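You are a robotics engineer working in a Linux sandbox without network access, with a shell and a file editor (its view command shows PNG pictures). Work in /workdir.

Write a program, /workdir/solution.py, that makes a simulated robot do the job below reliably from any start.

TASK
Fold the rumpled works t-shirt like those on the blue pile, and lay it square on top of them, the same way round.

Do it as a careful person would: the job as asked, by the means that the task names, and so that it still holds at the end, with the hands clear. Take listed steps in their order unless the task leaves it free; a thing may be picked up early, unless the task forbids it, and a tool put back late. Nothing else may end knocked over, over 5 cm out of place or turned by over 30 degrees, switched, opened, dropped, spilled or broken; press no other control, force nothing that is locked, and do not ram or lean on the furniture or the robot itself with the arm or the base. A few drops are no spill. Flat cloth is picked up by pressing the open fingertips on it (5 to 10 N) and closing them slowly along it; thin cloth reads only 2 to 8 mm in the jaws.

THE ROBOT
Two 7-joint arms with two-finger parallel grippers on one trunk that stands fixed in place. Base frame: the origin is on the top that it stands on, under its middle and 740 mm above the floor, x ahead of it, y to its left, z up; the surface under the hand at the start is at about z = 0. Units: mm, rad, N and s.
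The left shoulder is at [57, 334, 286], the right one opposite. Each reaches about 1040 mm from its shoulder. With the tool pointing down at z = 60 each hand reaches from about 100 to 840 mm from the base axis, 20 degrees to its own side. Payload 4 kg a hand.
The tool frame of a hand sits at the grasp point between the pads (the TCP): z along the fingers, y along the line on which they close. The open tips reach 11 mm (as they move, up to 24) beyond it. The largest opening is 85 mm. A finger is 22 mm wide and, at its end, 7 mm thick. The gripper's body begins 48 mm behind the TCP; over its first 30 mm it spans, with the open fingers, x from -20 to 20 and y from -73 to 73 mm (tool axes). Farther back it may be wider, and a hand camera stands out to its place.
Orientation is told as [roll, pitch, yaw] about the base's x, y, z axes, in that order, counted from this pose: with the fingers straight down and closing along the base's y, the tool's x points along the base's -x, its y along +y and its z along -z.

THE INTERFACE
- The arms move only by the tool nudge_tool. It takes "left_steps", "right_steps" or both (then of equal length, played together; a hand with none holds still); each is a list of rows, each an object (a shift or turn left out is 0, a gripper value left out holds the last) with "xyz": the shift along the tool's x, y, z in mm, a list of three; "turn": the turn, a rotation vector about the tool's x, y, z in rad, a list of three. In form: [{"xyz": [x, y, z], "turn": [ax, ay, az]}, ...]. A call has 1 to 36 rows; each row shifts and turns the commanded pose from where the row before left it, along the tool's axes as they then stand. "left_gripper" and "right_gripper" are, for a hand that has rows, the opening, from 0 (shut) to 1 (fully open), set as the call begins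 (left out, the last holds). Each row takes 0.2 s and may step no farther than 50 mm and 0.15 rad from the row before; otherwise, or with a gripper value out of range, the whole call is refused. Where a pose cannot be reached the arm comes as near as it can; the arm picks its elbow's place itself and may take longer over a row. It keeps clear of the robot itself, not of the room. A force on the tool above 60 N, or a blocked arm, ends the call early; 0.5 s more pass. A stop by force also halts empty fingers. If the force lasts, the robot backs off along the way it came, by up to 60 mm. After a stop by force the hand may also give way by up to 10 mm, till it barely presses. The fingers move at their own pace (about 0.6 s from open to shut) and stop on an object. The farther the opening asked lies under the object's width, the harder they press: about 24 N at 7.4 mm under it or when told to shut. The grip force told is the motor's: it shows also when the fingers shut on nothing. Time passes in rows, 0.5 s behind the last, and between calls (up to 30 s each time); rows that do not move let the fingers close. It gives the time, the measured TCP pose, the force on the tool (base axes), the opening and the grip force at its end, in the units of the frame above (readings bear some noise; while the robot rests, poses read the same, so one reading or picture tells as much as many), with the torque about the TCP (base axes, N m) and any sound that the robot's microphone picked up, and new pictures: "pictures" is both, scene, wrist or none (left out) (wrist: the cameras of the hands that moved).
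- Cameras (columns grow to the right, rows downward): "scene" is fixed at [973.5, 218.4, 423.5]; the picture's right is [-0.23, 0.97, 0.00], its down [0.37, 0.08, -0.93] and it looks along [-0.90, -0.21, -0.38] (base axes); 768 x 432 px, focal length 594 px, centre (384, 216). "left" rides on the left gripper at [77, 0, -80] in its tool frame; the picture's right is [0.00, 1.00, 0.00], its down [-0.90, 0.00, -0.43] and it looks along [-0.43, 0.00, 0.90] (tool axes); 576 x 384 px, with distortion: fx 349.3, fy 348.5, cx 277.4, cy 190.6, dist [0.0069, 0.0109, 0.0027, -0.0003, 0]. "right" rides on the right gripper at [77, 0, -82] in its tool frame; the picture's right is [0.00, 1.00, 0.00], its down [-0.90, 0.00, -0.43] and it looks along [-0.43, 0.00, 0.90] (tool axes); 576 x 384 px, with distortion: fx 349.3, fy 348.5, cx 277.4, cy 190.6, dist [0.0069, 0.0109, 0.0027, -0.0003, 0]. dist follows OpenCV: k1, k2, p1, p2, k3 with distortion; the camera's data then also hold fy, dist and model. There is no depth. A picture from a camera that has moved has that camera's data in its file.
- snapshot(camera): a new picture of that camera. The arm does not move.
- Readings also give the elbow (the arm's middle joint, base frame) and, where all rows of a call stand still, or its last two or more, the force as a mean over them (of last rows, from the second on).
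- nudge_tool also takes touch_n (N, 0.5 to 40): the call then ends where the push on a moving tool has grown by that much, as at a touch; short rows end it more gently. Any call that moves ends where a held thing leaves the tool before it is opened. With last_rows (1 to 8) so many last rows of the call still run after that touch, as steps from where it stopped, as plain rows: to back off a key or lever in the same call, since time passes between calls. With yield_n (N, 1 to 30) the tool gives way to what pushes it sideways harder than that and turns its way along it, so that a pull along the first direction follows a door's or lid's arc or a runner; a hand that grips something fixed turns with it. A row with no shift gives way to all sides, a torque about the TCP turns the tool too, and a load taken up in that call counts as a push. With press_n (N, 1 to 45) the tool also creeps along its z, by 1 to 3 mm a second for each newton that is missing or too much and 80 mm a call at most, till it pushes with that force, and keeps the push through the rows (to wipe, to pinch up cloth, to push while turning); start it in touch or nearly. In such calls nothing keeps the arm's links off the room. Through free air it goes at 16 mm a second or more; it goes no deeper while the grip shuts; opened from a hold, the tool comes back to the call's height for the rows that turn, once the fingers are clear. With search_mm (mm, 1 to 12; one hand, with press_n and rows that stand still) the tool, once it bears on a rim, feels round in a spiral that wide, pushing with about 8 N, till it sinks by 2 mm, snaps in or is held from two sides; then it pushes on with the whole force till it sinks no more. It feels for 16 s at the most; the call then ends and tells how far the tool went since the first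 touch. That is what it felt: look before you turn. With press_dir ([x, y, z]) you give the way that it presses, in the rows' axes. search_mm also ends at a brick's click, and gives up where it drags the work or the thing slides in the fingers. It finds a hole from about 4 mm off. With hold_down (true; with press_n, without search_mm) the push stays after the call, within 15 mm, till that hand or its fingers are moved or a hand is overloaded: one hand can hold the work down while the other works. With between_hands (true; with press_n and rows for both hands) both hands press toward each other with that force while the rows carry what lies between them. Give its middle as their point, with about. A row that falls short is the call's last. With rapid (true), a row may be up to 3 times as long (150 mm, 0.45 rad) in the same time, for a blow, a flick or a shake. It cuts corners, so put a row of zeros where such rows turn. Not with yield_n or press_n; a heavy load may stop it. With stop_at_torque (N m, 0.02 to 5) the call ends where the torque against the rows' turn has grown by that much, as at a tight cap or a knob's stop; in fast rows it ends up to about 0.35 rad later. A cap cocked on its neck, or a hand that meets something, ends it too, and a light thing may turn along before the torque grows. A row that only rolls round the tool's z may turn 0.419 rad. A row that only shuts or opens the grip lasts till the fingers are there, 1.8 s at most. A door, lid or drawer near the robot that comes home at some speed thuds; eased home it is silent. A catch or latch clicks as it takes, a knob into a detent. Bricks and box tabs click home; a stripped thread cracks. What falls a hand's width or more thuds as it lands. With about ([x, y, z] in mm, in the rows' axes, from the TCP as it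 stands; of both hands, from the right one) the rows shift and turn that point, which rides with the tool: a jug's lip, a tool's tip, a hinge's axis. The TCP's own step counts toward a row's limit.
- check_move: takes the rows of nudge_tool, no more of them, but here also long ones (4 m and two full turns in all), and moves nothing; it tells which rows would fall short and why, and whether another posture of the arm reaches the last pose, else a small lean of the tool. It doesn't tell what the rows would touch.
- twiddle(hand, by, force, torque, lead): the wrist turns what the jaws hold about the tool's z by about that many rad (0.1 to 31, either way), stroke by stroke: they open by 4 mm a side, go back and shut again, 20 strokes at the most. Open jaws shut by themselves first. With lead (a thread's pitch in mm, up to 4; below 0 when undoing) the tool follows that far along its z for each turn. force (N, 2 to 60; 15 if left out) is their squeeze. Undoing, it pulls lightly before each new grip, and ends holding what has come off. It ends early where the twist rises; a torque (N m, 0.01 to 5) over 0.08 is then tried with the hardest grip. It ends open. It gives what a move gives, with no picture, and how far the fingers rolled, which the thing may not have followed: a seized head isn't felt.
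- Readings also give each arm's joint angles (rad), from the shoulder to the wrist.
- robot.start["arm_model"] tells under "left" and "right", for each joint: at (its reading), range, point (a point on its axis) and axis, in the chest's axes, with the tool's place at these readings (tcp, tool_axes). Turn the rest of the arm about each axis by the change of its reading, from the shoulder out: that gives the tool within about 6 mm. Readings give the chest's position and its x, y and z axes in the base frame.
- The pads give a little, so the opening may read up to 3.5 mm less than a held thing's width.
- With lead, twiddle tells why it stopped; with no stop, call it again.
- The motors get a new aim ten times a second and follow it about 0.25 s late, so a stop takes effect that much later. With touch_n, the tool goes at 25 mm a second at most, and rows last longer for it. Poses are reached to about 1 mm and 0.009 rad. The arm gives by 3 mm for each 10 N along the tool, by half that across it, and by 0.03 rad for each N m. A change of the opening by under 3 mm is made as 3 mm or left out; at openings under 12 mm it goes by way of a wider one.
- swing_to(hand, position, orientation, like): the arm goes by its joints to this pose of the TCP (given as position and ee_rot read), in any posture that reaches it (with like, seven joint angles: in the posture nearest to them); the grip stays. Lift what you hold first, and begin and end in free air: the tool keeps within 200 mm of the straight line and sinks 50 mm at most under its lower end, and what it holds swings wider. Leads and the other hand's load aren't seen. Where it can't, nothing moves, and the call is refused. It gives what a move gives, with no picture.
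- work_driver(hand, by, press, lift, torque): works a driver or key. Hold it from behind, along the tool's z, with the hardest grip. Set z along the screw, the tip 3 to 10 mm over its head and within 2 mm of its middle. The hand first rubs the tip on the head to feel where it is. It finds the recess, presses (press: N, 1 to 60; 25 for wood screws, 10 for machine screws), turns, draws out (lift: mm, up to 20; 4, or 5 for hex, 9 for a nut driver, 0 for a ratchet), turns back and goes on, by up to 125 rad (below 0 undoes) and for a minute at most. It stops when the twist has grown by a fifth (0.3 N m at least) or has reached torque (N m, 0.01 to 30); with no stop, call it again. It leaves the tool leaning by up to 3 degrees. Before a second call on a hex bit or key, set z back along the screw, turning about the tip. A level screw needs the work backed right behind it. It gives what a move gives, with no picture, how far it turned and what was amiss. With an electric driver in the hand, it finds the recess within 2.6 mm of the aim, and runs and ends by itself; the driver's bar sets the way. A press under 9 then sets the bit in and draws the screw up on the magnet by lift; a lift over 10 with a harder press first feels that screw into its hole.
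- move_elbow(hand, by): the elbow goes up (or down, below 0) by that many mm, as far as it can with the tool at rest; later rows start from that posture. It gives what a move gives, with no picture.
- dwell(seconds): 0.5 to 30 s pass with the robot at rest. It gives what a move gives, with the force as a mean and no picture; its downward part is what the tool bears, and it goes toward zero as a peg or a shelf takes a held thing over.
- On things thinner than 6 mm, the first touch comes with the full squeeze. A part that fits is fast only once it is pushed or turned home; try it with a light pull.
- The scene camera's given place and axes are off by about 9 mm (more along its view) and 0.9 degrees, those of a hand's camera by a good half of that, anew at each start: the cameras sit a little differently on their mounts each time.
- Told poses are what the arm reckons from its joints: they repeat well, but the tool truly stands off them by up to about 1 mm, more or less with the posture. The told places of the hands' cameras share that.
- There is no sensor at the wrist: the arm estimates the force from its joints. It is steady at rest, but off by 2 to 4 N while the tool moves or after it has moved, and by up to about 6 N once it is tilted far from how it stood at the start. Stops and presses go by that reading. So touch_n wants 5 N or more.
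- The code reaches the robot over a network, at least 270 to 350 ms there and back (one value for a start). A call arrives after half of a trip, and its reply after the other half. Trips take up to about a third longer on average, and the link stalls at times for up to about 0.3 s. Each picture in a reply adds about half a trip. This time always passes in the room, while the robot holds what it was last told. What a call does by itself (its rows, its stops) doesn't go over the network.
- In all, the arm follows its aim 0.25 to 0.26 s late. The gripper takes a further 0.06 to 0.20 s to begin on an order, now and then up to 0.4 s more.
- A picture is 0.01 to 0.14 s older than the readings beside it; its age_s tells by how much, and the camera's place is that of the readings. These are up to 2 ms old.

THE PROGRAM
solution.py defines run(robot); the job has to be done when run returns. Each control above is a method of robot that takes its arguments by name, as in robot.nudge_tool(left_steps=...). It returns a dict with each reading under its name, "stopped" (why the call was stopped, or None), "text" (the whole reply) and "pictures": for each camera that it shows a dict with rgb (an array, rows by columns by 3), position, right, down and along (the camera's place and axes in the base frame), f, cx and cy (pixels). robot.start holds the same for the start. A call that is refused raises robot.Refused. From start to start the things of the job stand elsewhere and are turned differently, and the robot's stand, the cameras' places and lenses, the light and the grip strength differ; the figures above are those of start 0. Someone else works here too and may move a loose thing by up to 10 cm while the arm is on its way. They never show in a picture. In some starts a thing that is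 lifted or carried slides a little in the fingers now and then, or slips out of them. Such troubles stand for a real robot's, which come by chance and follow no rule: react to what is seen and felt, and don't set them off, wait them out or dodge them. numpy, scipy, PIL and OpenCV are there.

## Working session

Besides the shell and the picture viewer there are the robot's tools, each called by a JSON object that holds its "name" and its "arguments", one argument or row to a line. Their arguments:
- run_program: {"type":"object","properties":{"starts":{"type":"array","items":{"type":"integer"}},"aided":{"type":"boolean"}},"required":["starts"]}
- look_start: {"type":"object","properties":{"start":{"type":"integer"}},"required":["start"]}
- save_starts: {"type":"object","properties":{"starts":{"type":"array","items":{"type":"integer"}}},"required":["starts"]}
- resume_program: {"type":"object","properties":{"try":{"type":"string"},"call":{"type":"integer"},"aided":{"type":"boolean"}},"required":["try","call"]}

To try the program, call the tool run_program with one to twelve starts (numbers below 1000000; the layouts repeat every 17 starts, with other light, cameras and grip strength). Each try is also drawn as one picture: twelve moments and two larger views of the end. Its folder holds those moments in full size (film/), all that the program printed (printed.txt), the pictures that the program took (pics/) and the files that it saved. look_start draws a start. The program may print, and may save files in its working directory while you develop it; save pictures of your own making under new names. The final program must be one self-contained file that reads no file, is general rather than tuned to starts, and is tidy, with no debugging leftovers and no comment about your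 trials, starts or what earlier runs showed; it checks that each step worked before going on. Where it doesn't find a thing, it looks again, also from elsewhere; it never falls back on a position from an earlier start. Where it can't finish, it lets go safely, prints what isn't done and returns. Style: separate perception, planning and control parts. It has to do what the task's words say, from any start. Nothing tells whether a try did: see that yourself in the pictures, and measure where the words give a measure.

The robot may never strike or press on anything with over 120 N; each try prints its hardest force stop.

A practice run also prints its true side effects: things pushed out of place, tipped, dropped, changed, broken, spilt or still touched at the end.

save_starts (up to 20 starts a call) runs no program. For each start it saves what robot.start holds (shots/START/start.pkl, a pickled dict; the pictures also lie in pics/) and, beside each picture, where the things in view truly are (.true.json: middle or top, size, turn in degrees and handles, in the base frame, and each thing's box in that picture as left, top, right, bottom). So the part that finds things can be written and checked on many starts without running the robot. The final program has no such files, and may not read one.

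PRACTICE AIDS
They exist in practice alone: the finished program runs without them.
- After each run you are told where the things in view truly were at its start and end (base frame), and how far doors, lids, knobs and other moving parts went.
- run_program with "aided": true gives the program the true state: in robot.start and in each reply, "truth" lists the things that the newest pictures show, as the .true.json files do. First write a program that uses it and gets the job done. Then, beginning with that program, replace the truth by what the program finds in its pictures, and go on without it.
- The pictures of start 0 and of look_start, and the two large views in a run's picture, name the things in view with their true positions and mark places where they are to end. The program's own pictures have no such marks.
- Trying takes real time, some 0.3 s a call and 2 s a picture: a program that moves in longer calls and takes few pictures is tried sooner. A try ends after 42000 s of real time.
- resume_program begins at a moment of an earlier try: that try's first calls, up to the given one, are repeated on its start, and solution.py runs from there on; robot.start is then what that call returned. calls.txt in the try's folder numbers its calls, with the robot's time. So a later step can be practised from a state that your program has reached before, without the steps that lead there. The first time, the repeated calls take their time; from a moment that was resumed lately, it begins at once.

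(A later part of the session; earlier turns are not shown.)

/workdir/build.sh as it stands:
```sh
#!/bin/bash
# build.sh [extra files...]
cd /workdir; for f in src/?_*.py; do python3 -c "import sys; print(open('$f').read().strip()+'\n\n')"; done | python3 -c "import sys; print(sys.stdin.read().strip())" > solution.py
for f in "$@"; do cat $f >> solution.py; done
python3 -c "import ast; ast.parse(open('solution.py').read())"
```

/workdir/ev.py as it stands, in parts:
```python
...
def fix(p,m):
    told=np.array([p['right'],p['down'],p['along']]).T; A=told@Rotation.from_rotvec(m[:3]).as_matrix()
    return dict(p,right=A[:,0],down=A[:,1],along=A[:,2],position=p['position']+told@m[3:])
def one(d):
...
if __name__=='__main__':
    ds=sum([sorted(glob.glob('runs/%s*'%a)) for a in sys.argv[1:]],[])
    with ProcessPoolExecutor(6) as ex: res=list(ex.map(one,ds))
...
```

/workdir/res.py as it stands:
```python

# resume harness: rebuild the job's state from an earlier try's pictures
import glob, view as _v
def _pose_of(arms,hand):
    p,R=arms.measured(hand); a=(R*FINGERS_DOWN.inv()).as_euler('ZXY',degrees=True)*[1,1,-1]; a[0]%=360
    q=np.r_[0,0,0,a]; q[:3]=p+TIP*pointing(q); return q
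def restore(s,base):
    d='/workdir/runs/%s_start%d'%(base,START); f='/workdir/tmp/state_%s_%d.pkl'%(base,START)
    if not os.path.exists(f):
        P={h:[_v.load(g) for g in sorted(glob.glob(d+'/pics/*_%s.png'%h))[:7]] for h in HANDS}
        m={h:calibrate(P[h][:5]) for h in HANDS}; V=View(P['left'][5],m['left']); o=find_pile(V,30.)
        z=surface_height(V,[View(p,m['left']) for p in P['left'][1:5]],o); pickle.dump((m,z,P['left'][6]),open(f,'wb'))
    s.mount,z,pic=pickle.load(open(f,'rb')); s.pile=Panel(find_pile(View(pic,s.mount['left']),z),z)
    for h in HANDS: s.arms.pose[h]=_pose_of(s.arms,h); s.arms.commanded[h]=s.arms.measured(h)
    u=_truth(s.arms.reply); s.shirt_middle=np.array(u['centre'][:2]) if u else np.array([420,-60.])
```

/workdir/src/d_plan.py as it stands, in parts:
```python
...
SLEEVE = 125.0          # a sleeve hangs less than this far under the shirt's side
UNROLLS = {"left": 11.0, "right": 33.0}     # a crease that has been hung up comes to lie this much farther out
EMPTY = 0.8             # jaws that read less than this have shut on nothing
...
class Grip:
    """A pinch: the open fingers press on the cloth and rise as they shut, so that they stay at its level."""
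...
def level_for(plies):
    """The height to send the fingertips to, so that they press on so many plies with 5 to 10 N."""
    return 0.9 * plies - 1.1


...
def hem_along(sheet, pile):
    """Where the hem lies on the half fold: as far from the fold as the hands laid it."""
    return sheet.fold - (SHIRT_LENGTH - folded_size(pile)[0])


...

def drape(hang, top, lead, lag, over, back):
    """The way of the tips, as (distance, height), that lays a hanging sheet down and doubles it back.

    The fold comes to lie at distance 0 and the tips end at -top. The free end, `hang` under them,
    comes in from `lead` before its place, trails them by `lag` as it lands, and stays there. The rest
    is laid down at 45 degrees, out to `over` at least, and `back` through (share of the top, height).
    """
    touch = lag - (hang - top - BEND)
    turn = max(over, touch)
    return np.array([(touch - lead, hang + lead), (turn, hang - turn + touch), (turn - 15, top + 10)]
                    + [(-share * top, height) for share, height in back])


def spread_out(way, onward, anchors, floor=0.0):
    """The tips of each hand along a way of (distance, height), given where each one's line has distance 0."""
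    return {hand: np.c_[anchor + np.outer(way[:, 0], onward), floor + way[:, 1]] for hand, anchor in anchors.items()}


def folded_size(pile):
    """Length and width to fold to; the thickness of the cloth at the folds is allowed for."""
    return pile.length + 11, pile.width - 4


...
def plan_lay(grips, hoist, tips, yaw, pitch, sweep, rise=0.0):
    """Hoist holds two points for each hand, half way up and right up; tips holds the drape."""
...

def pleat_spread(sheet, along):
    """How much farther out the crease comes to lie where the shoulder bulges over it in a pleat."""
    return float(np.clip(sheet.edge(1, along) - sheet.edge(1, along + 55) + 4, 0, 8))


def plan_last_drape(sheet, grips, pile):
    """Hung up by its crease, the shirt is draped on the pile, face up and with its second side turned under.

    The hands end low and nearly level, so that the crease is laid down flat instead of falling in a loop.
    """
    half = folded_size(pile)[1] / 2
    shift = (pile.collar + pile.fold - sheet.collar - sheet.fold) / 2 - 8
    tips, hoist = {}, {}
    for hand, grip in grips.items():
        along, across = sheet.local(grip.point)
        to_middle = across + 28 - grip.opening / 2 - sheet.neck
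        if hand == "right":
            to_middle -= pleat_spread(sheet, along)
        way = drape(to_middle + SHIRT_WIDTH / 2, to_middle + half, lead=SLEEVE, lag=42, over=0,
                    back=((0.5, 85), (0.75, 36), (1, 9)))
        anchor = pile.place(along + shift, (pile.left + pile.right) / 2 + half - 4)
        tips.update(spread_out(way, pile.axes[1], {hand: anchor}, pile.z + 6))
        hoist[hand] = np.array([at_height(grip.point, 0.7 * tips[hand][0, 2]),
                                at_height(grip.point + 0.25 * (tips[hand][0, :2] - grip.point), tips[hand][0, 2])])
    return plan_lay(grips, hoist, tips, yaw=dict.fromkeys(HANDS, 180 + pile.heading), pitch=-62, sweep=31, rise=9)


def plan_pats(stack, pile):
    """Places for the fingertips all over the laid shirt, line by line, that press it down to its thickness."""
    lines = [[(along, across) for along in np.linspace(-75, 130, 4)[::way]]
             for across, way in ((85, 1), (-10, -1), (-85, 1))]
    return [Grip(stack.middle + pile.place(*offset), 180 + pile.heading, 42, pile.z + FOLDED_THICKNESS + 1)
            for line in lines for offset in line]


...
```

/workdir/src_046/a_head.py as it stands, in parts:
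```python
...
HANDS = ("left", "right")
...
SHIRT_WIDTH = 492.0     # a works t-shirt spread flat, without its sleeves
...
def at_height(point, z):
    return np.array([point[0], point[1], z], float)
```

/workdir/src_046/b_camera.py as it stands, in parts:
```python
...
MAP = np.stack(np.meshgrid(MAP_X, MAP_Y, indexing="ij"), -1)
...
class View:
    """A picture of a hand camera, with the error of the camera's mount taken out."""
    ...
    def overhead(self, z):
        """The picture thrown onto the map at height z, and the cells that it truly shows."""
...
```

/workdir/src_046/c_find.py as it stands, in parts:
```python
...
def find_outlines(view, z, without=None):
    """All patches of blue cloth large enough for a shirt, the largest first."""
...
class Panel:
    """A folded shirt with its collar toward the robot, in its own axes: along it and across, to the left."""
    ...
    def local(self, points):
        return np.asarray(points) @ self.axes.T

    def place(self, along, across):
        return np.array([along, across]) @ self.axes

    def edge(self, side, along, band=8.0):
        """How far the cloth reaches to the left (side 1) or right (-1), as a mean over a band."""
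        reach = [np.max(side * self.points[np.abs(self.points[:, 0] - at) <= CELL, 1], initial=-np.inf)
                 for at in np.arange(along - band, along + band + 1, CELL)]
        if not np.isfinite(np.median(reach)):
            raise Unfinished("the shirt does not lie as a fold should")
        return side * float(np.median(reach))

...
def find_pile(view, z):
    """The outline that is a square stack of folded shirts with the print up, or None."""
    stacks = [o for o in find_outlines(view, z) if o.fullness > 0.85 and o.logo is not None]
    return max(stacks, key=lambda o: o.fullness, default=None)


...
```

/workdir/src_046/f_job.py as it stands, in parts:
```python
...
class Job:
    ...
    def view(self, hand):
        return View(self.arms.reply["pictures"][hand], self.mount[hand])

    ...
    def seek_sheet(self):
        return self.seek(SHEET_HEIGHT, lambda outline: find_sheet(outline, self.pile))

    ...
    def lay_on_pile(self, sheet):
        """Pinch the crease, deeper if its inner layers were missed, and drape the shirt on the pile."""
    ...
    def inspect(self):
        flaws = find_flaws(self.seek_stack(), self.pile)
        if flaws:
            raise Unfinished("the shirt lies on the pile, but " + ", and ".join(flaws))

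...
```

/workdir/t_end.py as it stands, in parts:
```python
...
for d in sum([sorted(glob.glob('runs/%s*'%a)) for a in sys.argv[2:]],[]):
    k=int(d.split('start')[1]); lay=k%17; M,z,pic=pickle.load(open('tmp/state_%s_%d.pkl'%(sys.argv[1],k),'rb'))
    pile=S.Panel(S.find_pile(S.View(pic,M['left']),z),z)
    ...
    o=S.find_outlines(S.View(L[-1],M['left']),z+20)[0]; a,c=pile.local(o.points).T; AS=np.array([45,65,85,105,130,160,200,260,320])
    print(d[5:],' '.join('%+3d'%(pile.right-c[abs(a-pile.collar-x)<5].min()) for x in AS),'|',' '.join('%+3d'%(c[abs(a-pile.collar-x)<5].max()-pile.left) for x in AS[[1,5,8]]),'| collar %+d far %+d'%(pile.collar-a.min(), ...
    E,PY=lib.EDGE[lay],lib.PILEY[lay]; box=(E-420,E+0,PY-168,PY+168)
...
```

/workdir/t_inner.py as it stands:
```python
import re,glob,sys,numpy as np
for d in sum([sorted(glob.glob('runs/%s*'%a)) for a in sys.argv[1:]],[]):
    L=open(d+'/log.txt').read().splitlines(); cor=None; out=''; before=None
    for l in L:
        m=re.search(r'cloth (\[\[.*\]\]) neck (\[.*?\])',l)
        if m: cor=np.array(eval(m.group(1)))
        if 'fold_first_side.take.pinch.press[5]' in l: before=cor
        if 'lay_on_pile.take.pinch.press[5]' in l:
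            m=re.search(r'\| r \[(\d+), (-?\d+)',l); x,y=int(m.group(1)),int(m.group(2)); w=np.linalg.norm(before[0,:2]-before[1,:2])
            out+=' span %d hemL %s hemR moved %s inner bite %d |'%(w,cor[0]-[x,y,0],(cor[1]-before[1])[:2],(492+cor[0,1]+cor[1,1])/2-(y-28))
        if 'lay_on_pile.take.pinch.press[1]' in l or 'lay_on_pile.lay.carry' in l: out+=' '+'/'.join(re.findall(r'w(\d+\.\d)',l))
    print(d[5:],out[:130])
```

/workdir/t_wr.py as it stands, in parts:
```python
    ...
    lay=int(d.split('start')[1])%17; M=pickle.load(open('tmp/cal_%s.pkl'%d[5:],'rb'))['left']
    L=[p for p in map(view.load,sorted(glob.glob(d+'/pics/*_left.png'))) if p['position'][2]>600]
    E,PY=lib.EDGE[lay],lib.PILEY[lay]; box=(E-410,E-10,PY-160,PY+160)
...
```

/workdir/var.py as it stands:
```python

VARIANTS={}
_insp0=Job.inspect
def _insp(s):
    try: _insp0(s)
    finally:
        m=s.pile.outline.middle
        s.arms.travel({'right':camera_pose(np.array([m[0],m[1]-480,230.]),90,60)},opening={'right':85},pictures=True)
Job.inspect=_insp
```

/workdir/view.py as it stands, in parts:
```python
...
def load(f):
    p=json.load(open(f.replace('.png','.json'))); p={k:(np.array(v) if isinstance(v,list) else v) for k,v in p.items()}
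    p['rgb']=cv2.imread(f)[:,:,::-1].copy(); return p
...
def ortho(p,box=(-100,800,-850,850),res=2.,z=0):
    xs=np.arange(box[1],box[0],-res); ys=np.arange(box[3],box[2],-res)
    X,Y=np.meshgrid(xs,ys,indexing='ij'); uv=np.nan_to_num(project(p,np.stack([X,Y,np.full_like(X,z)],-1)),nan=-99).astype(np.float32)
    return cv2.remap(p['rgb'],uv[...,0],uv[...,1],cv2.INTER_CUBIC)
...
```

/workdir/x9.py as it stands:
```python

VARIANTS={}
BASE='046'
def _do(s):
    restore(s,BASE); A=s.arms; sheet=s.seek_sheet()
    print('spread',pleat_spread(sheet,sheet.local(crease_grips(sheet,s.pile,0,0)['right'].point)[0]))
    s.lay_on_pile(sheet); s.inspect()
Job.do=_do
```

View /workdir/tmp/m.png

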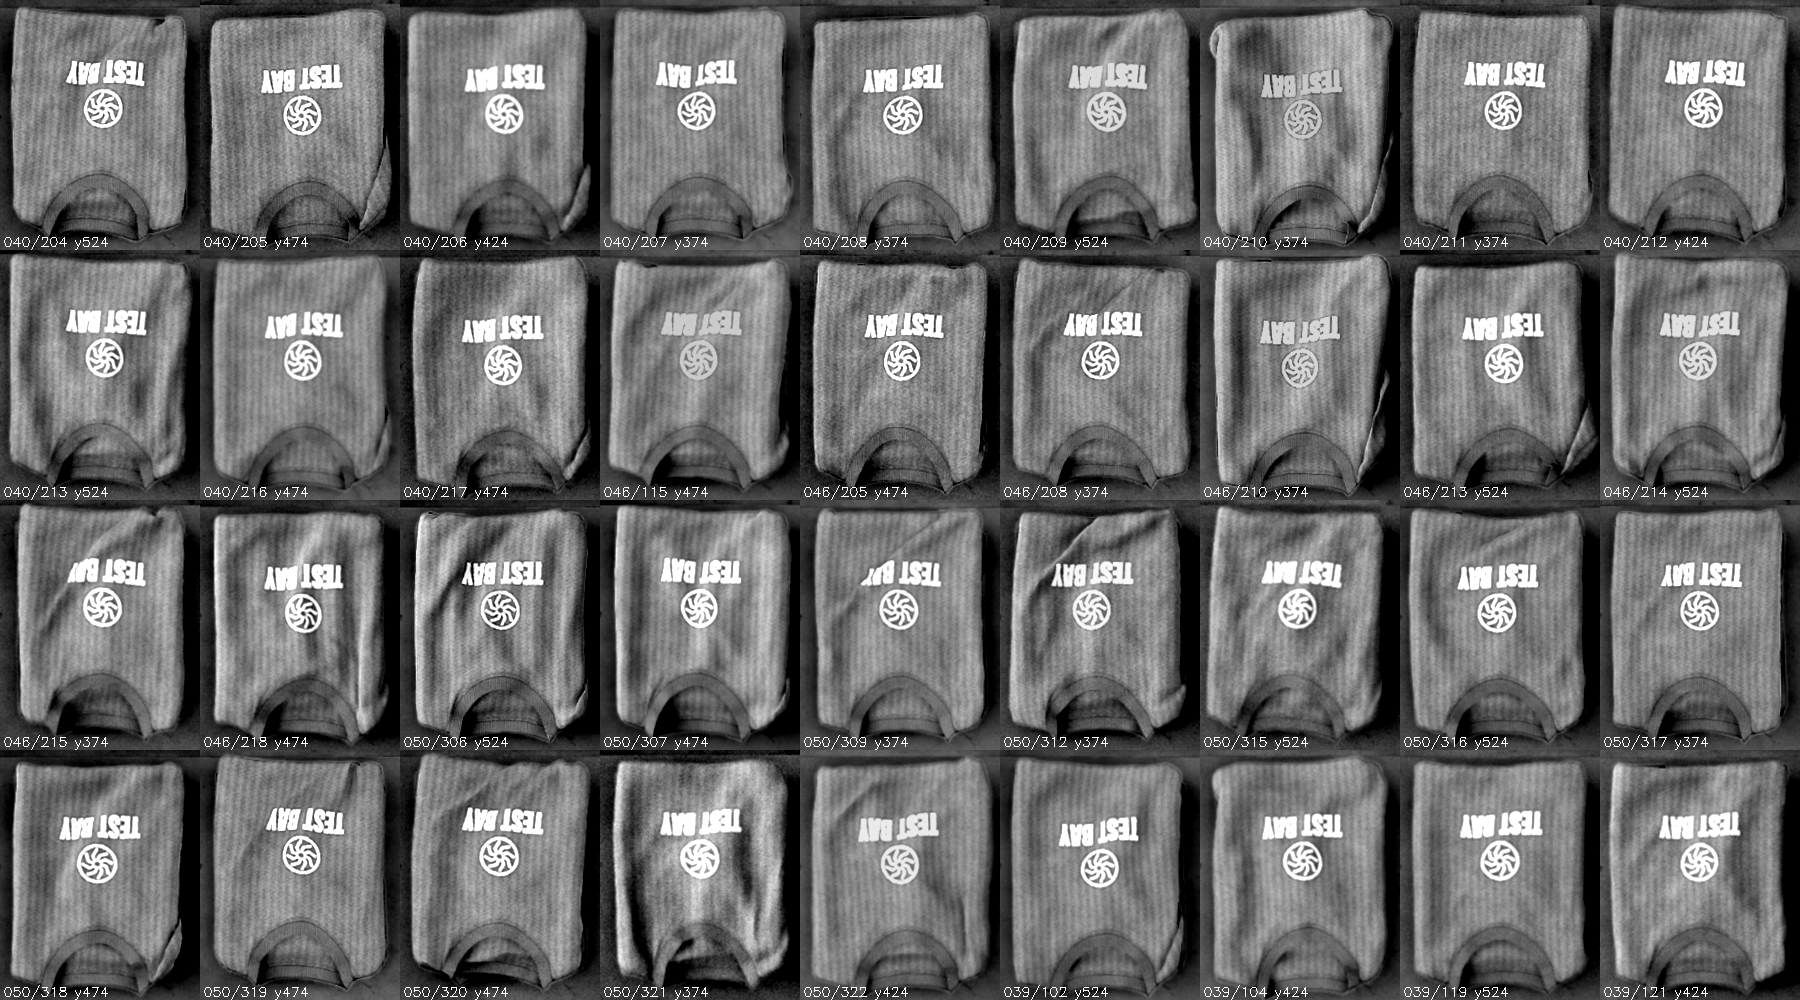

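```bash
cd /workdir && python3 t_inner.py 039 043 037 2>&1 | cut -c1-12,60-140; sed -n 56,62p runs/050_start309/calls.txt; cat > x10.py <<'EOF'

VARIANTS={}
BASE='050'
PINCH={'left':(12,56),'right':(7,60)}
def crease_grips(sheet, pile, deeper, least):
    near = np.clip(hem_along(sheet, pile) + 20 + deeper / 2, sheet.collar + 76, sheet.collar + 104)
    return {hand: Grip(sheet.place(along, sheet.edge(1, along) + PINCH[hand][0] - PINCH[hand][1] / 2), 180 + sheet.heading, PINCH[hand][1],
                       level_for(8)) for hand, along in (("left", sheet.fold - 32), ("right", near))}
def _do(s):
    restore(s,BASE); A=s.arms; sheet=s.seek_sheet(); print(PINCH)
    s.lay_on_pile(sheet); s.inspect()
Job.do=_do
EOF
./build.sh dev.py var.py res.py x10.py
```

```text
039_start102 15] inner bite 47 | 19.7/19.1 8.4/7.2 8.1/6.7 7.5/6.4 7.2/6.4 7.2/6.4
039_start104 15] inner bite 43 | 20.4/19.0 7.5/8.5 4.4/8.2 4.4/7.5 4.1/7.5 3.7/7.5
039_start115 14] inner bite 42 | 18.9/18.9 8.1/6.9 7.1/6.4 7.1/6.4 6.9/6.4 6.9/6.4
039_start119 24] inner bite 46 | 19.6/19.6 6.8/7.3 6.4/6.8 6.4/6.8 5.9/6.4 5.9/6.8
039_start121 15] inner bite 45 | 19.6/18.5 7.0/6.3 6.7/5.9 6.7/5.5 6.7/5.5 6.7/5.2
039_start132 14] inner bite 58 | 19.2/20.0 7.2/8.0 6.8/7.2 6.8/6.8 6.8/6.8 6.4/6.8
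043_start104 13] inner bite 50 | 20.1/19.0 7.1/7.5 6.1/7.1 6.1/7.1 6.1/6.8 5.4/7.1
043_start204 18] inner bite 42 | 19.6/19.6 6.4/8.8 4.8/8.0 4.8/7.6 4.8/7.2 4.8/7.2
043_start205 14] inner bite 63 | 20.8/21.1 9.2/8.8 7.9/7.9 7.6/7.9 7.6/7.9 7.6/7.9
043_start210 12] inner bite 44 | 19.9/19.2 7.2/6.8 6.8/6.5 6.8/6.5 6.8/6.5 6.8/6.8
043_start213 17] inner bite 42 | 20.0/20.8 7.2/6.4 5.1/4.8 4.8/4.8 4.8/4.8 4.8/4.8
043_start26  inner bite 86 | 19.6/20.8 7.5/8.1 7.2/6.8 7.2/6.4 6.8/6.4 6.8/6.4
037_start20 21] inner bite 47 | 18.9/19.2 7.0/8.1 6.3/7.8 6.3/7.0 6.3/7.0 6.3/7.0
037_start25 14] inner bite 51 | 19.7/20.1 8.2/7.5 7.5/7.1 7.5/7.1 7.1/7.1 7.1/7.1
037_start26 14] inner bite 43 | 20.0/20.0 8.5/7.2 7.2/6.8 7.2/6.4 7.2/6.4 7.2/6.4
037_start27 19] inner bite 48 | 18.8/18.0 6.8/6.4 6.4/5.6 6.4/5.2 6.0/4.8 6.4/5.2
037_start32 14] inner bite 46 | 20.0/20.0 8.5/7.6 7.6/6.8 7.2/6.5 7.2/6.5 7.6/6.5
037_start33 19] inner bite 51 | 20.0/19.5 7.5/7.5 7.3/7.5 6.8/7.3 6.8/7.3 6.8/7.5
56 160.9 s swing_to
57 166.0 s swing_to
58 167.8 s nudge_tool
59 173.0 s swing_to
60 176.9 s swing_to
61 178.1 s nudge_tool
62 180.3 s nudge_tool
```

{"name": "resume_program", "arguments": {
  "try": "050_start309",
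  "call": 58,
  "aided": true
}}

```text
start 309: the program ran to its end; ended at 229 s after 20 calls; force stops 0; side effects: none; picture: runs/051_start309/film.png
truly, at the start (base frame, mm): works t-shirt middle [476.0, -84.0, 12.0], its own corners (two of the hem, then the upper outer ends) [[431.0, 132.0, 2.0], [390.0, -364.0, 2.0], [524.0, -102.0, 34.0], [624.0, -95.0, 28.0]], the middle of its top edge [292.0, 20.0, 2.0], 37% lying open; folded works t-shirt middle [476.0, 374.0, 29.0], turned 91.0 degrees; folded works t-shirt middle [459.0, 369.0, 9.0], turned 89.0 degrees
truly, at the end (base frame, mm): works t-shirt middle [498.0, 377.0, 52.0], its own corners (two of the hem, then the upper outer ends) [[372.0, 409.0, 41.0], [347.0, 430.0, 41.0], [471.0, 319.0, 40.0], [445.0, 393.0, 44.0]], the middle of its top edge [307.0, 373.0, 41.0], 27% lying open; folded works t-shirt middle [476.0, 374.0, 29.0], turned 91.0 degrees; folded works t-shirt middle [459.0, 369.0, 9.0], turned 89.0 degrees
Done: the shirt lies folded on the pile.
```

```bash
cd /workdir; grep 'press\|carry' runs/051_start309/log.txt | cut -c1-160; cat > t_end2.py <<'EOF'
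# t_end2.py BASE RUN... : faces as laid, resumed tries against their base (before patting), contrast raised
import sys,glob,pickle,cv2,numpy as np,view,lib
from ev import S,fix
cols=[]
for d in sum([sorted(glob.glob('runs/%s*'%a)) for a in sys.argv[2:]],[]):
    k=int(d.split('start')[1]); lay=k%17; M,z,pic=pickle.load(open('tmp/state_%s_%d.pkl'%(sys.argv[1],k),'rb'))
    pile=S.Panel(S.find_pile(S.View(pic,M['left']),z),z)
    L=[p for p in map(view.load,sorted(glob.glob(d+'/pics/*_left.png'))) if p['position'][2]>600]; p=L[-2] if d[5:8]==sys.argv[1] else L[-1]
    o=S.find_outlines(S.View(p,M['left']),z+20)[0]; a,c=pile.local(o.points).T; AS=np.array([45,65,85,105,130,160,200,260,320])
    print(d[5:],' '.join('%+3d'%(pile.right-c[abs(a-pile.collar-x)<5].min()) for x in AS),'|',' '.join('%+3d'%(c[abs(a-pile.collar-x)<5].max()-pile.left) for x in AS[[1,5,8]]),'| collar %+d far'%(pile.collar-a.min()),*['%+d'%(a[abs(c-pile.right-y)<5].max()-pile.fold) for y in (250,140,30)])
    E,PY=lib.EDGE[lay],lib.PILEY[lay]; box=(E-410,E-10,PY-160,PY+160)
    im=view.ortho(fix(p,M['left']),box,1.08,52)[:370,:296,2].astype(float); im=np.clip((im/np.median(im[100:300,60:240])-0.6)*330,0,255).astype(np.uint8)
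    cv2.putText(im,d[5:],(3,366),0,0.5,255,1); cols.append(im)
cv2.imwrite('tmp/m.png',np.hstack(cols))
EOF
python3 t_end2.py 050 050_start309 051
```

```text
7 take.pinch.press[5] t=189.2 04:16:05  | l [568, 29, 28] F5 w56.9 | r [322, 11, 26] F5 w60.8
8 take.pinch.press[1] t=190.9 04:16:51  | l [570, 27, 32] F9 w19.2 | r [323, 11, 31] F14 w18.4
9 take.pinch.press[1] t=192.5 04:17:39  | l [569, 28, 34] F8 w6.8 | r [322, 13, 31] F6 w7.2
10 try_hold.carry.move.play[3] t=193.9 04:18:21  | l [568, 30, 59] F0 w6.0 | r [321, 11, 58] F0 w7.2
11 lay.carry.move.play[10] t=196.8 04:19:31  | l [565, 38, 386] F0 w6.0 | r [322, 3, 380] F0 w7.2
12 lay.carry.move.play[15] t=200.8 04:20:52  | l [609, 335, 534] F0 w6.0 | r [374, 301, 518] F1 w7.2
13 lay.carry.move.play[9] t=204.2 04:21:58  | l [617, 481, 311] F0 w6.0 | r [373, 461, 290] F3 w7.2
14 lay.carry.move.play[10] t=207.1 04:23:07  | l [622, 248, 68] F1 w5.5 | r [375, 252, 65] F3 w7.2
050_start309  -3  -3  -5  -4  -6  -6  -9  -6  -3 |  -2  -3  -4 | collar +4 far +8 +0 +5
051_start309  -5  -3  -5  -4  -6  -6  -7  -6  -3 |  -2  -1  -2 | collar +5 far +10 +2 +5
```

View /workdir/tmp/m.png

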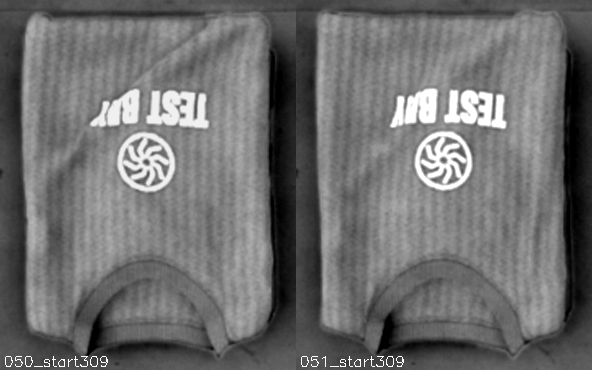

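```bash
cd /workdir && cat > t_edge.py <<'EOF'
# strips along the right edge: pile before (at its height) / stack after, enlarged across
import sys,glob,pickle,cv2,numpy as np,view,lib
from ev import S,fix
from concurrent.futures import ProcessPoolExecutor
def one(d):
    M=pickle.load(open('tmp/cal_%s.pkl'%d[5:],'rb'))['left']
    L=[p for p in map(view.load,sorted(glob.glob(d+'/pics/*_left.png'))) if p['position'][2]>600]
    pile=S.Panel(S.find_pile(S.View(L[2],M),30.),30.)
    A,C=np.meshgrid(np.arange(380,-10,-1.),np.arange(30,-20,-0.5),indexing='ij')
    X=np.stack([A+pile.collar,C+pile.right],-1)@pile.axes; c=((X-S.MAP[0,0])/2).astype(np.float32)
    im=cv2.remap(S.View(L[-1],M).overhead(50.)[0],c[...,1],c[...,0],cv2.INTER_CUBIC).astype(float); im=np.clip(im*200/np.median(im[50:300,:15,2]),0,255).astype(np.uint8)
    for k in (-10,0,10): im[::8,int((30-k)*2)]=(255,0,0) if k==0 else (255,255,0)
    cv2.putText(im,d[5:].replace('_start','/'),(2,386),0,0.45,(255,0,0),1); return im
if __name__=='__main__':
    with ProcessPoolExecutor(6) as ex: ims=list(ex.map(one,sum([sorted(glob.glob('runs/%s*'%a)) for a in sys.argv[1:]],[])))
    N=16
    while len(ims)%N: ims.append(ims[0]*0)
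    cv2.imwrite('tmp/e.png',np.vstack([np.hstack(ims[i:i+N]) for i in range(0,len(ims),N)])[:,:,::-1])
EOF
./build.sh; python3 t_edge.py 040 046 050; sed -i "s/^PINCH=.*/PINCH={'left':(12,56),'right':(12,56)}/" x10.py; ./build.sh dev.py var.py res.py x10.py
```

```text
(no output)
```

View /workdir/tmp/e.png

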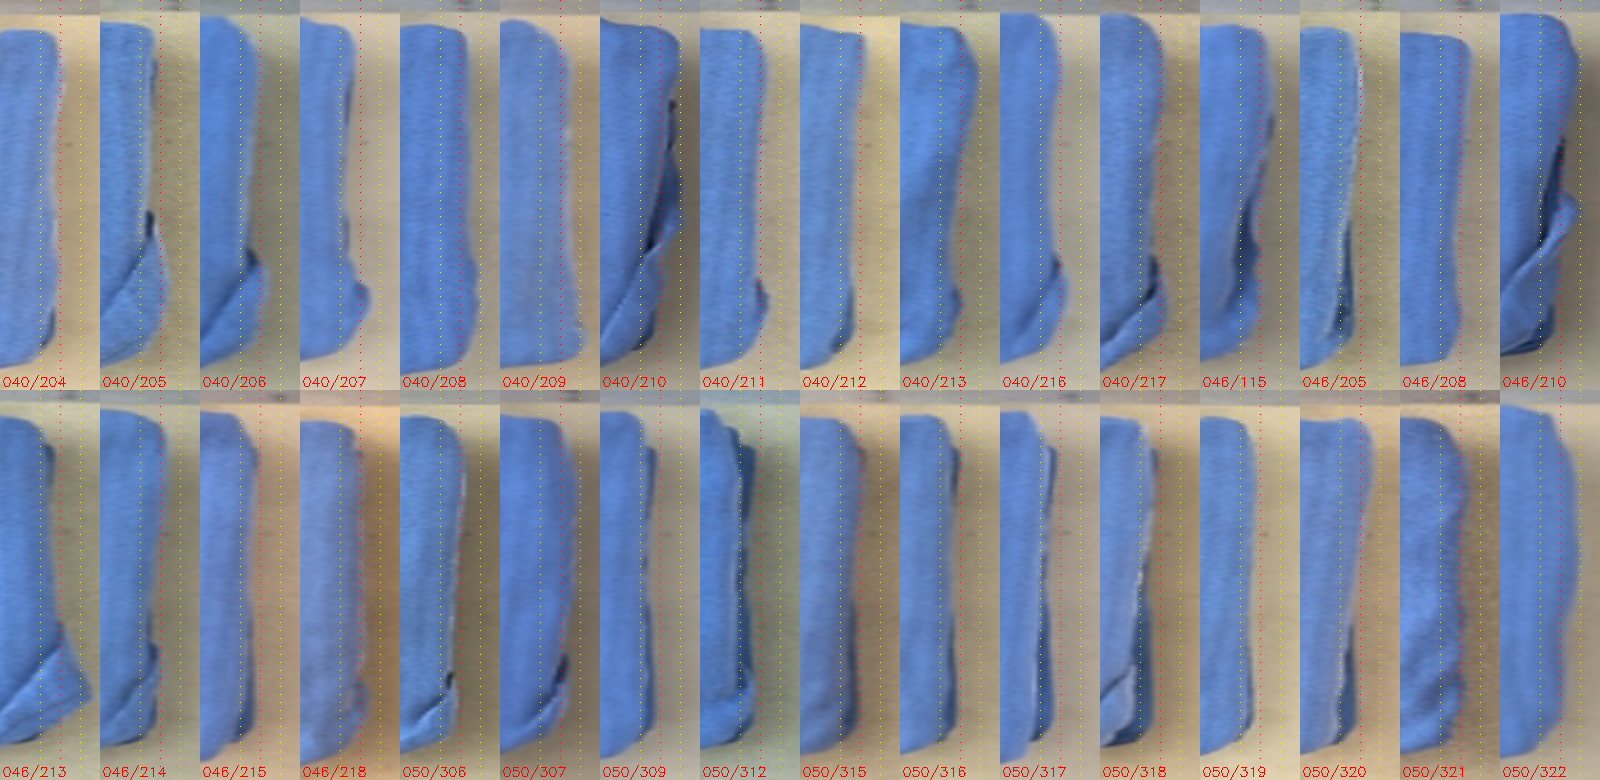

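{"name": "resume_program", "arguments": {
  "try": "050_start309",
  "call": 58,
  "aided": true
}}

```text
start 309: the program ran to its end; ended at 224 s after 20 calls; force stops 0; side effects: none; picture: runs/052_start309/film.png
truly, at the start (base frame, mm): works t-shirt middle [476.0, -84.0, 12.0], its own corners (two of the hem, then the upper outer ends) [[431.0, 132.0, 2.0], [390.0, -364.0, 2.0], [524.0, -102.0, 34.0], [624.0, -95.0, 28.0]], the middle of its top edge [292.0, 20.0, 2.0], 37% lying open; folded works t-shirt middle [476.0, 374.0, 29.0], turned 91.0 degrees; folded works t-shirt middle [459.0, 369.0, 9.0], turned 89.0 degrees
truly, at the end (base frame, mm): works t-shirt middle [498.0, 376.0, 53.0], its own corners (two of the hem, then the upper outer ends) [[374.0, 400.0, 41.0], [350.0, 429.0, 41.0], [468.0, 326.0, 40.0], [431.0, 399.0, 51.0]], the middle of its top edge [307.0, 369.0, 41.0], 27% lying open; folded works t-shirt middle [477.0, 374.0, 29.0], turned 91.0 degrees; folded works t-shirt middle [459.0, 369.0, 9.0], turned 89.0 degrees
Done: the shirt lies folded on the pile.
```

```bash
cd /workdir; grep 'try_hold' runs/052_start309/log.txt | cut -c1-160; python3 t_end2.py 050 050_start309 051 052
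```

```text
10 try_hold.carry.move.play[3] t=189.7 04:30:29  | l [568, 30, 58] F0 w6.8 | r [321, 18, 59] F-1 w6.0
050_start309  -3  -3  -5  -4  -6  -6  -9  -6  -3 |  -2  -3  -4 | collar +4 far +8 +0 +5
051_start309  -5  -3  -5  -4  -6  -6  -7  -6  -3 |  -2  -1  -2 | collar +5 far +10 +2 +5
052_start309  -5  -3  -5  -4  -6  -6  -7  -6  -3 |  -2  -3  -2 | collar +6 far +10 +6 +5
```

View /workdir/tmp/m.png

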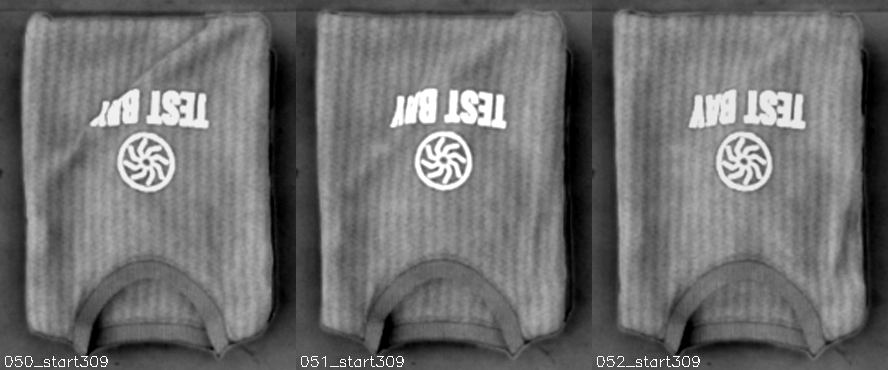

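```bash
cd /workdir && cp -r src src_050 && python3 - <<'EOF'
p='src/d_plan.py'; s=open(p).read()
a=s.index('def crease_grips'); b=s.index('def drape(')
s=s[:a]+'''def crease_grips(sheet, pile, deeper, least):
    """At the crease of the first side: by the fold, and just far enough from the collar to take the hem too.

    Held any farther from it, the collar would droop and land turned under. The hem lies loose within
    the crease, so the near hand bites deeper.
    """
    near = np.clip(hem_along(sheet, pile) + 20 + deeper / 2, sheet.collar + 76, sheet.collar + 104)
    bites = {"left": (sheet.fold - 32, 12, 56 + deeper / 2, EMPTY), "right": (near, 7, 60 + deeper, least)}
    return {hand: Grip(sheet.place(along, sheet.edge(1, along) + clear - opening / 2), 180 + sheet.heading, opening,
                       level_for(8), least=thickness)
            for hand, (along, clear, opening, thickness) in bites.items()}


'''+s[b:]
a=s.index('def pleat_spread'); b=s.index('def plan_pats')
s=s[:a]+'''def pleat_spread(sheet, along):
    """How much farther out the crease comes to lie where the shoulder bulges over it in a pleat."""
    return float(np.clip(2 * (sheet.edge(1, along) - sheet.edge(1, along + 55)) + 4, 0, 10))


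def plan_last_drape(sheet, grips, pile):
    """Hung up by its crease, the shirt is draped on the pile, face up and with its second side turned under.

    The second fold makes up for what the first has left too wide or too narrow. The hands end low and
    nearly level, so that the crease is laid down flat instead of falling in a loop.
    """
    half = folded_size(pile)[1] / 2
    held = {hand: sheet.local(grip.point) for hand, grip in grips.items()}
    first_half = np.mean([sheet.edge(1, held[hand][0]) + UNROLLS[hand] for hand in HANDS]) - sheet.neck
    second_half = half + np.clip(half - first_half, -12, 12) + 3
    shift = (pile.collar + pile.fold - sheet.collar - sheet.fold) / 2 - 8
    tips, hoist = {}, {}
    for hand, grip in grips.items():
        along, across = held[hand]
        to_middle = across - sheet.neck + (3 - pleat_spread(sheet, along) if hand == "right" else 0)
        way = drape(to_middle + SHIRT_WIDTH / 2, to_middle + second_half, lead=SLEEVE, lag=42, over=0,
                    back=((0.5, 85), (0.75, 36), (1, 9)))
        anchor = pile.place(along + shift, (pile.left + pile.right) / 2 + half - 4)
        tips.update(spread_out(way, pile.axes[1], {hand: anchor}, pile.z + 6))
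        hoist[hand] = np.array([at_height(grip.point, 0.7 * tips[hand][0, 2]),
                                at_height(grip.point + 0.25 * (tips[hand][0, :2] - grip.point), tips[hand][0, 2])])
    return plan_lay(grips, hoist, tips, yaw=dict.fromkeys(HANDS, 180 + pile.heading), pitch=-62, sweep=31, rise=9)


'''+s[b:]
open(p,'w').write(s)
EOF
sed -i "s/^BASE=.*/BASE='050'/" x9.py; ./build.sh dev.py var.py res.py x9.py
```

```text
(no output)
```

{"name": "resume_program", "arguments": {
  "try": "050_start309",
  "call": 58,
  "aided": true
}}

```text
start 309: the program ran to its end; ended at 225 s after 20 calls; force stops 0; side effects: none; picture: runs/053_start309/film.png
truly, at the start (base frame, mm): works t-shirt middle [476.0, -84.0, 12.0], its own corners (two of the hem, then the upper outer ends) [[431.0, 132.0, 2.0], [390.0, -364.0, 2.0], [524.0, -102.0, 34.0], [624.0, -95.0, 28.0]], the middle of its top edge [292.0, 20.0, 2.0], 37% lying open; folded works t-shirt middle [476.0, 374.0, 29.0], turned 91.0 degrees; folded works t-shirt middle [459.0, 369.0, 9.0], turned 89.0 degrees
truly, at the end (base frame, mm): works t-shirt middle [496.0, 370.0, 52.0], its own corners (two of the hem, then the upper outer ends) [[371.0, 398.0, 41.0], [341.0, 437.0, 41.0], [462.0, 320.0, 40.0], [427.0, 397.0, 49.0]], the middle of its top edge [306.0, 355.0, 41.0], 28% lying open; folded works t-shirt middle [476.0, 374.0, 29.0], turned 91.0 degrees; folded works t-shirt middle [459.0, 369.0, 9.0], turned 89.0 degrees
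Done: the shirt lies folded on the pile.
```

{"name": "resume_program", "arguments": {
  "try": "050_start312",
  "call": 46,
  "aided": true
}}

```text
start 312: the program ran to its end; ended at 207 s after 21 calls; force stops 0; side effects: none; picture: runs/054_start312/film.png
truly, at the start (base frame, mm): works t-shirt middle [427.0, -88.0, 12.0], its own corners (two of the hem, then the upper outer ends) [[368.0, 124.0, 2.0], [360.0, -373.0, 2.0], [477.0, -103.0, 34.0], [576.0, -89.0, 28.0]], the middle of its top edge [237.0, 3.0, 2.0], 37% lying open; folded works t-shirt middle [477.0, 374.0, 29.0], turned 91.0 degrees; folded works t-shirt middle [459.0, 369.0, 9.0], turned 89.0 degrees
truly, at the end (base frame, mm): works t-shirt middle [486.0, 370.0, 52.0], its own corners (two of the hem, then the upper outer ends) [[364.0, 358.0, 41.0], [333.0, 444.0, 41.0], [430.0, 338.0, 40.0], [431.0, 396.0, 45.0]], the middle of its top edge [301.0, 349.0, 41.0], 28% lying open; folded works t-shirt middle [476.0, 374.0, 29.0], turned 91.0 degrees; folded works t-shirt middle [459.0, 368.0, 9.0], turned 89.0 degrees
Not done: the shirt is not neatly folded on the pile; the shirt lies on the pile, but cloth sticks out of its right edge.
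21 move.play[1] t=206.7 05:19:55  | l [344, 374, 564] F1 w85.1 | r [482, 3, 232] F-1 w85.1
```

```bash
cd /workdir; grep -h 'try_hold\|spread\|carry.move.play\[10' runs/05[34]*/log.txt | cut -c1-160; python3 t_end2.py 050 050_start309 052 053 050_start312 054
```

```text
spread 0.0
10 try_hold.carry.move.play[3] t=190.7 04:42:52  | l [568, 30, 59] F-1 w6.5 | r [321, 11, 58] F0 w7.2
11 lay.carry.move.play[10] t=193.6 04:44:13  | l [566, 38, 387] F0 w6.5 | r [322, 2, 384] F0 w7.2
14 lay.carry.move.play[10] t=203.3 04:48:03  | l [622, 237, 66] F1 w6.0 | r [376, 237, 66] F5 w7.2
spread 0.0
10 try_hold.carry.move.play[3] t=172.6 05:13:29  | l [571, 36, 59] F0 w5.5 | r [329, 23, 59] F-2 w7.9
11 lay.carry.move.play[10] t=175.6 05:14:48  | l [570, 44, 385] F0 w5.5 | r [330, 13, 382] F-2 w7.7
14 lay.carry.move.play[10] t=185.1 05:18:39  | l [620, 238, 64] F2 w5.5 | r [379, 237, 64] F1 w7.7
050_start309  -3  -3  -5  -4  -6  -6  -9  -6  -3 |  -2  -3  -4 | collar +4 far +8 +0 +5
052_start309  -5  -3  -5  -4  -6  -6  -7  -6  -3 |  -2  -3  -2 | collar +6 far +10 +6 +5
053_start309  +2  +2  +2  +3  +1  +1  -1  +0  +2 |  -2  -3  -4 | collar +4 far +8 +2 +7
050_start312  -5  -4  -2  -5  -5  -6  -8  -5  -1 | +10  +6  -4 | collar +2 far +1 -5 +4
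054_start312  +6  +9 +11  +5  +2  +0  -2  -5  -3 |  +0  +4  -2 | collar +11 far -6 -8 +0
```

View /workdir/tmp/m.png

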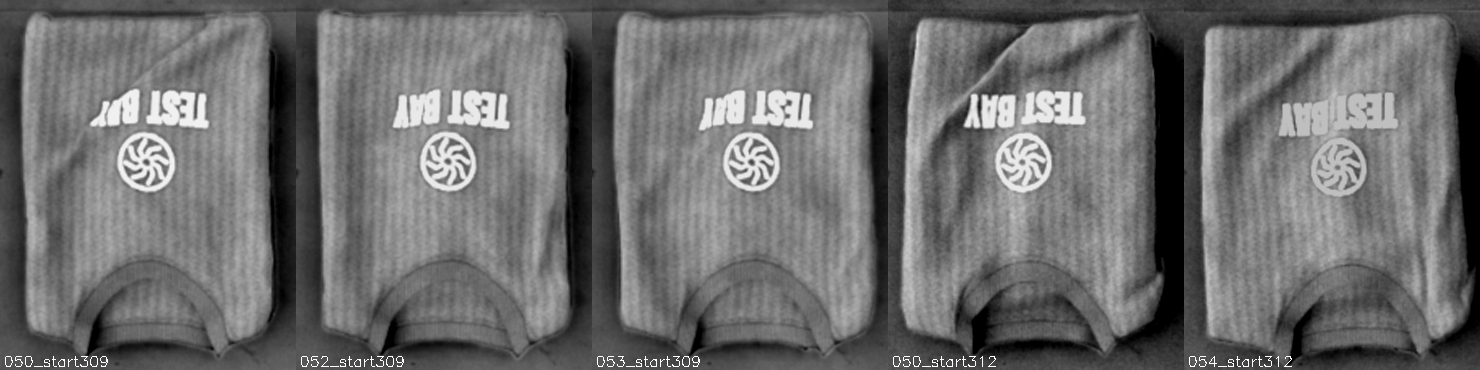

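```bash
cd /workdir && python3 - <<'EOF'
p='src/d_plan.py'; s=open(p).read()
s=s.replace('''"right": (near, 7, 60 + deeper, least)}''','''"right": (near, 18, 70 + deeper, least)}''')
s=s.replace("second_half = half + np.clip(half - first_half, -12, 12) + 3","second_half = half + np.clip((half - first_half) / 2, -6, 6)")
s=s.replace("(3 - pleat_spread(sheet, along) if hand == \"right\" else 0)","(-pleat_spread(sheet, along) if hand == \"right\" else 0)")
open(p,'w').write(s)
EOF
cat > x11.py <<'EOF'

VARIANTS={}
def _do(s):
    restore(s,{213:'043'}.get(START,'050')); A=s.arms; sheet=s.seek_sheet()
    print('spread',pleat_spread(sheet,sheet.local(crease_grips(sheet,s.pile,0,0)['right'].point)[0]))
    s.lay_on_pile(sheet); s.inspect()
Job.do=_do
EOF
./build.sh dev.py var.py res.py x11.py
```

```text
(no output)
```

{"name": "resume_program", "arguments": {
  "try": "050_start309",
  "call": 58,
  "aided": true
}}

```text
start 309: the program ran to its end; ended at 223 s after 20 calls; force stops 0; side effects: none; picture: runs/055_start309/film.png
truly, at the start (base frame, mm): works t-shirt middle [476.0, -84.0, 12.0], its own corners (two of the hem, then the upper outer ends) [[431.0, 132.0, 2.0], [390.0, -364.0, 2.0], [524.0, -102.0, 34.0], [624.0, -95.0, 28.0]], the middle of its top edge [292.0, 20.0, 2.0], 37% lying open; folded works t-shirt middle [476.0, 374.0, 29.0], turned 91.0 degrees; folded works t-shirt middle [459.0, 369.0, 9.0], turned 89.0 degrees
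truly, at the end (base frame, mm): works t-shirt middle [493.0, 373.0, 52.0], its own corners (two of the hem, then the upper outer ends) [[372.0, 401.0, 41.0], [335.0, 445.0, 41.0], [453.0, 325.0, 40.0], [438.0, 397.0, 54.0]], the middle of its top edge [305.0, 358.0, 41.0], 27% lying open; folded works t-shirt middle [476.0, 374.0, 29.0], turned 91.0 degrees; folded works t-shirt middle [459.0, 369.0, 9.0], turned 89.0 degrees
Done: the shirt lies folded on the pile.
```

{"name": "resume_program", "arguments": {
  "try": "050_start312",
  "call": 46,
  "aided": true
}}

```text
start 312: the program ran to its end; ended at 208 s after 21 calls; force stops 0; side effects: none; picture: runs/056_start312/film.png
truly, at the start (base frame, mm): works t-shirt middle [427.0, -88.0, 12.0], its own corners (two of the hem, then the upper outer ends) [[368.0, 124.0, 2.0], [360.0, -373.0, 2.0], [477.0, -103.0, 34.0], [576.0, -89.0, 28.0]], the middle of its top edge [237.0, 3.0, 2.0], 37% lying open; folded works t-shirt middle [477.0, 374.0, 29.0], turned 91.0 degrees; folded works t-shirt middle [459.0, 369.0, 9.0], turned 89.0 degrees
truly, at the end (base frame, mm): works t-shirt middle [484.0, 373.0, 52.0], its own corners (two of the hem, then the upper outer ends) [[366.0, 360.0, 41.0], [332.0, 447.0, 41.0], [425.0, 326.0, 40.0], [433.0, 390.0, 46.0]], the middle of its top edge [302.0, 352.0, 41.0], 27% lying open; folded works t-shirt middle [477.0, 374.0, 29.0], turned 91.0 degrees; folded works t-shirt middle [459.0, 369.0, 9.0], turned 89.0 degrees
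Not done: the shirt is not neatly folded on the pile; the shirt lies on the pile, but cloth sticks out of its right edge.
21 move.play[1] t=207.9 05:42:10  | l [343, 374, 564] F0 w85.1 | r [482, 3, 231] F-1 w84.7
```

{"name": "resume_program", "arguments": {
  "try": "043_start213",
  "call": 49,
  "aided": true
}}

```text
start 213: the program ran to its end; ended at 218 s after 20 calls; force stops 0; side effects: none; picture: runs/057_start213/film.png
truly, at the start (base frame, mm): works t-shirt middle [366.0, 43.0, 12.0], its own corners (two of the hem, then the upper outer ends) [[263.0, 238.0, 2.0], [362.0, -250.0, 2.0], [418.0, 39.0, 34.0], [512.0, 74.0, 28.0]], the middle of its top edge [161.0, 91.0, 2.0], 37% lying open; folded works t-shirt middle [376.0, 524.0, 29.0], turned 91.0 degrees; folded works t-shirt middle [359.0, 519.0, 9.0], turned 89.0 degrees
truly, at the end (base frame, mm): works t-shirt middle [391.0, 523.0, 53.0], its own corners (two of the hem, then the upper outer ends) [[255.0, 522.0, 41.0], [238.0, 586.0, 41.0], [354.0, 494.0, 40.0], [315.0, 522.0, 50.0]], the middle of its top edge [203.0, 523.0, 41.0], 28% lying open; folded works t-shirt middle [376.0, 524.0, 29.0], turned 91.0 degrees; folded works t-shirt middle [359.0, 519.0, 9.0], turned 89.0 degrees
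Done: the shirt lies folded on the pile.
```

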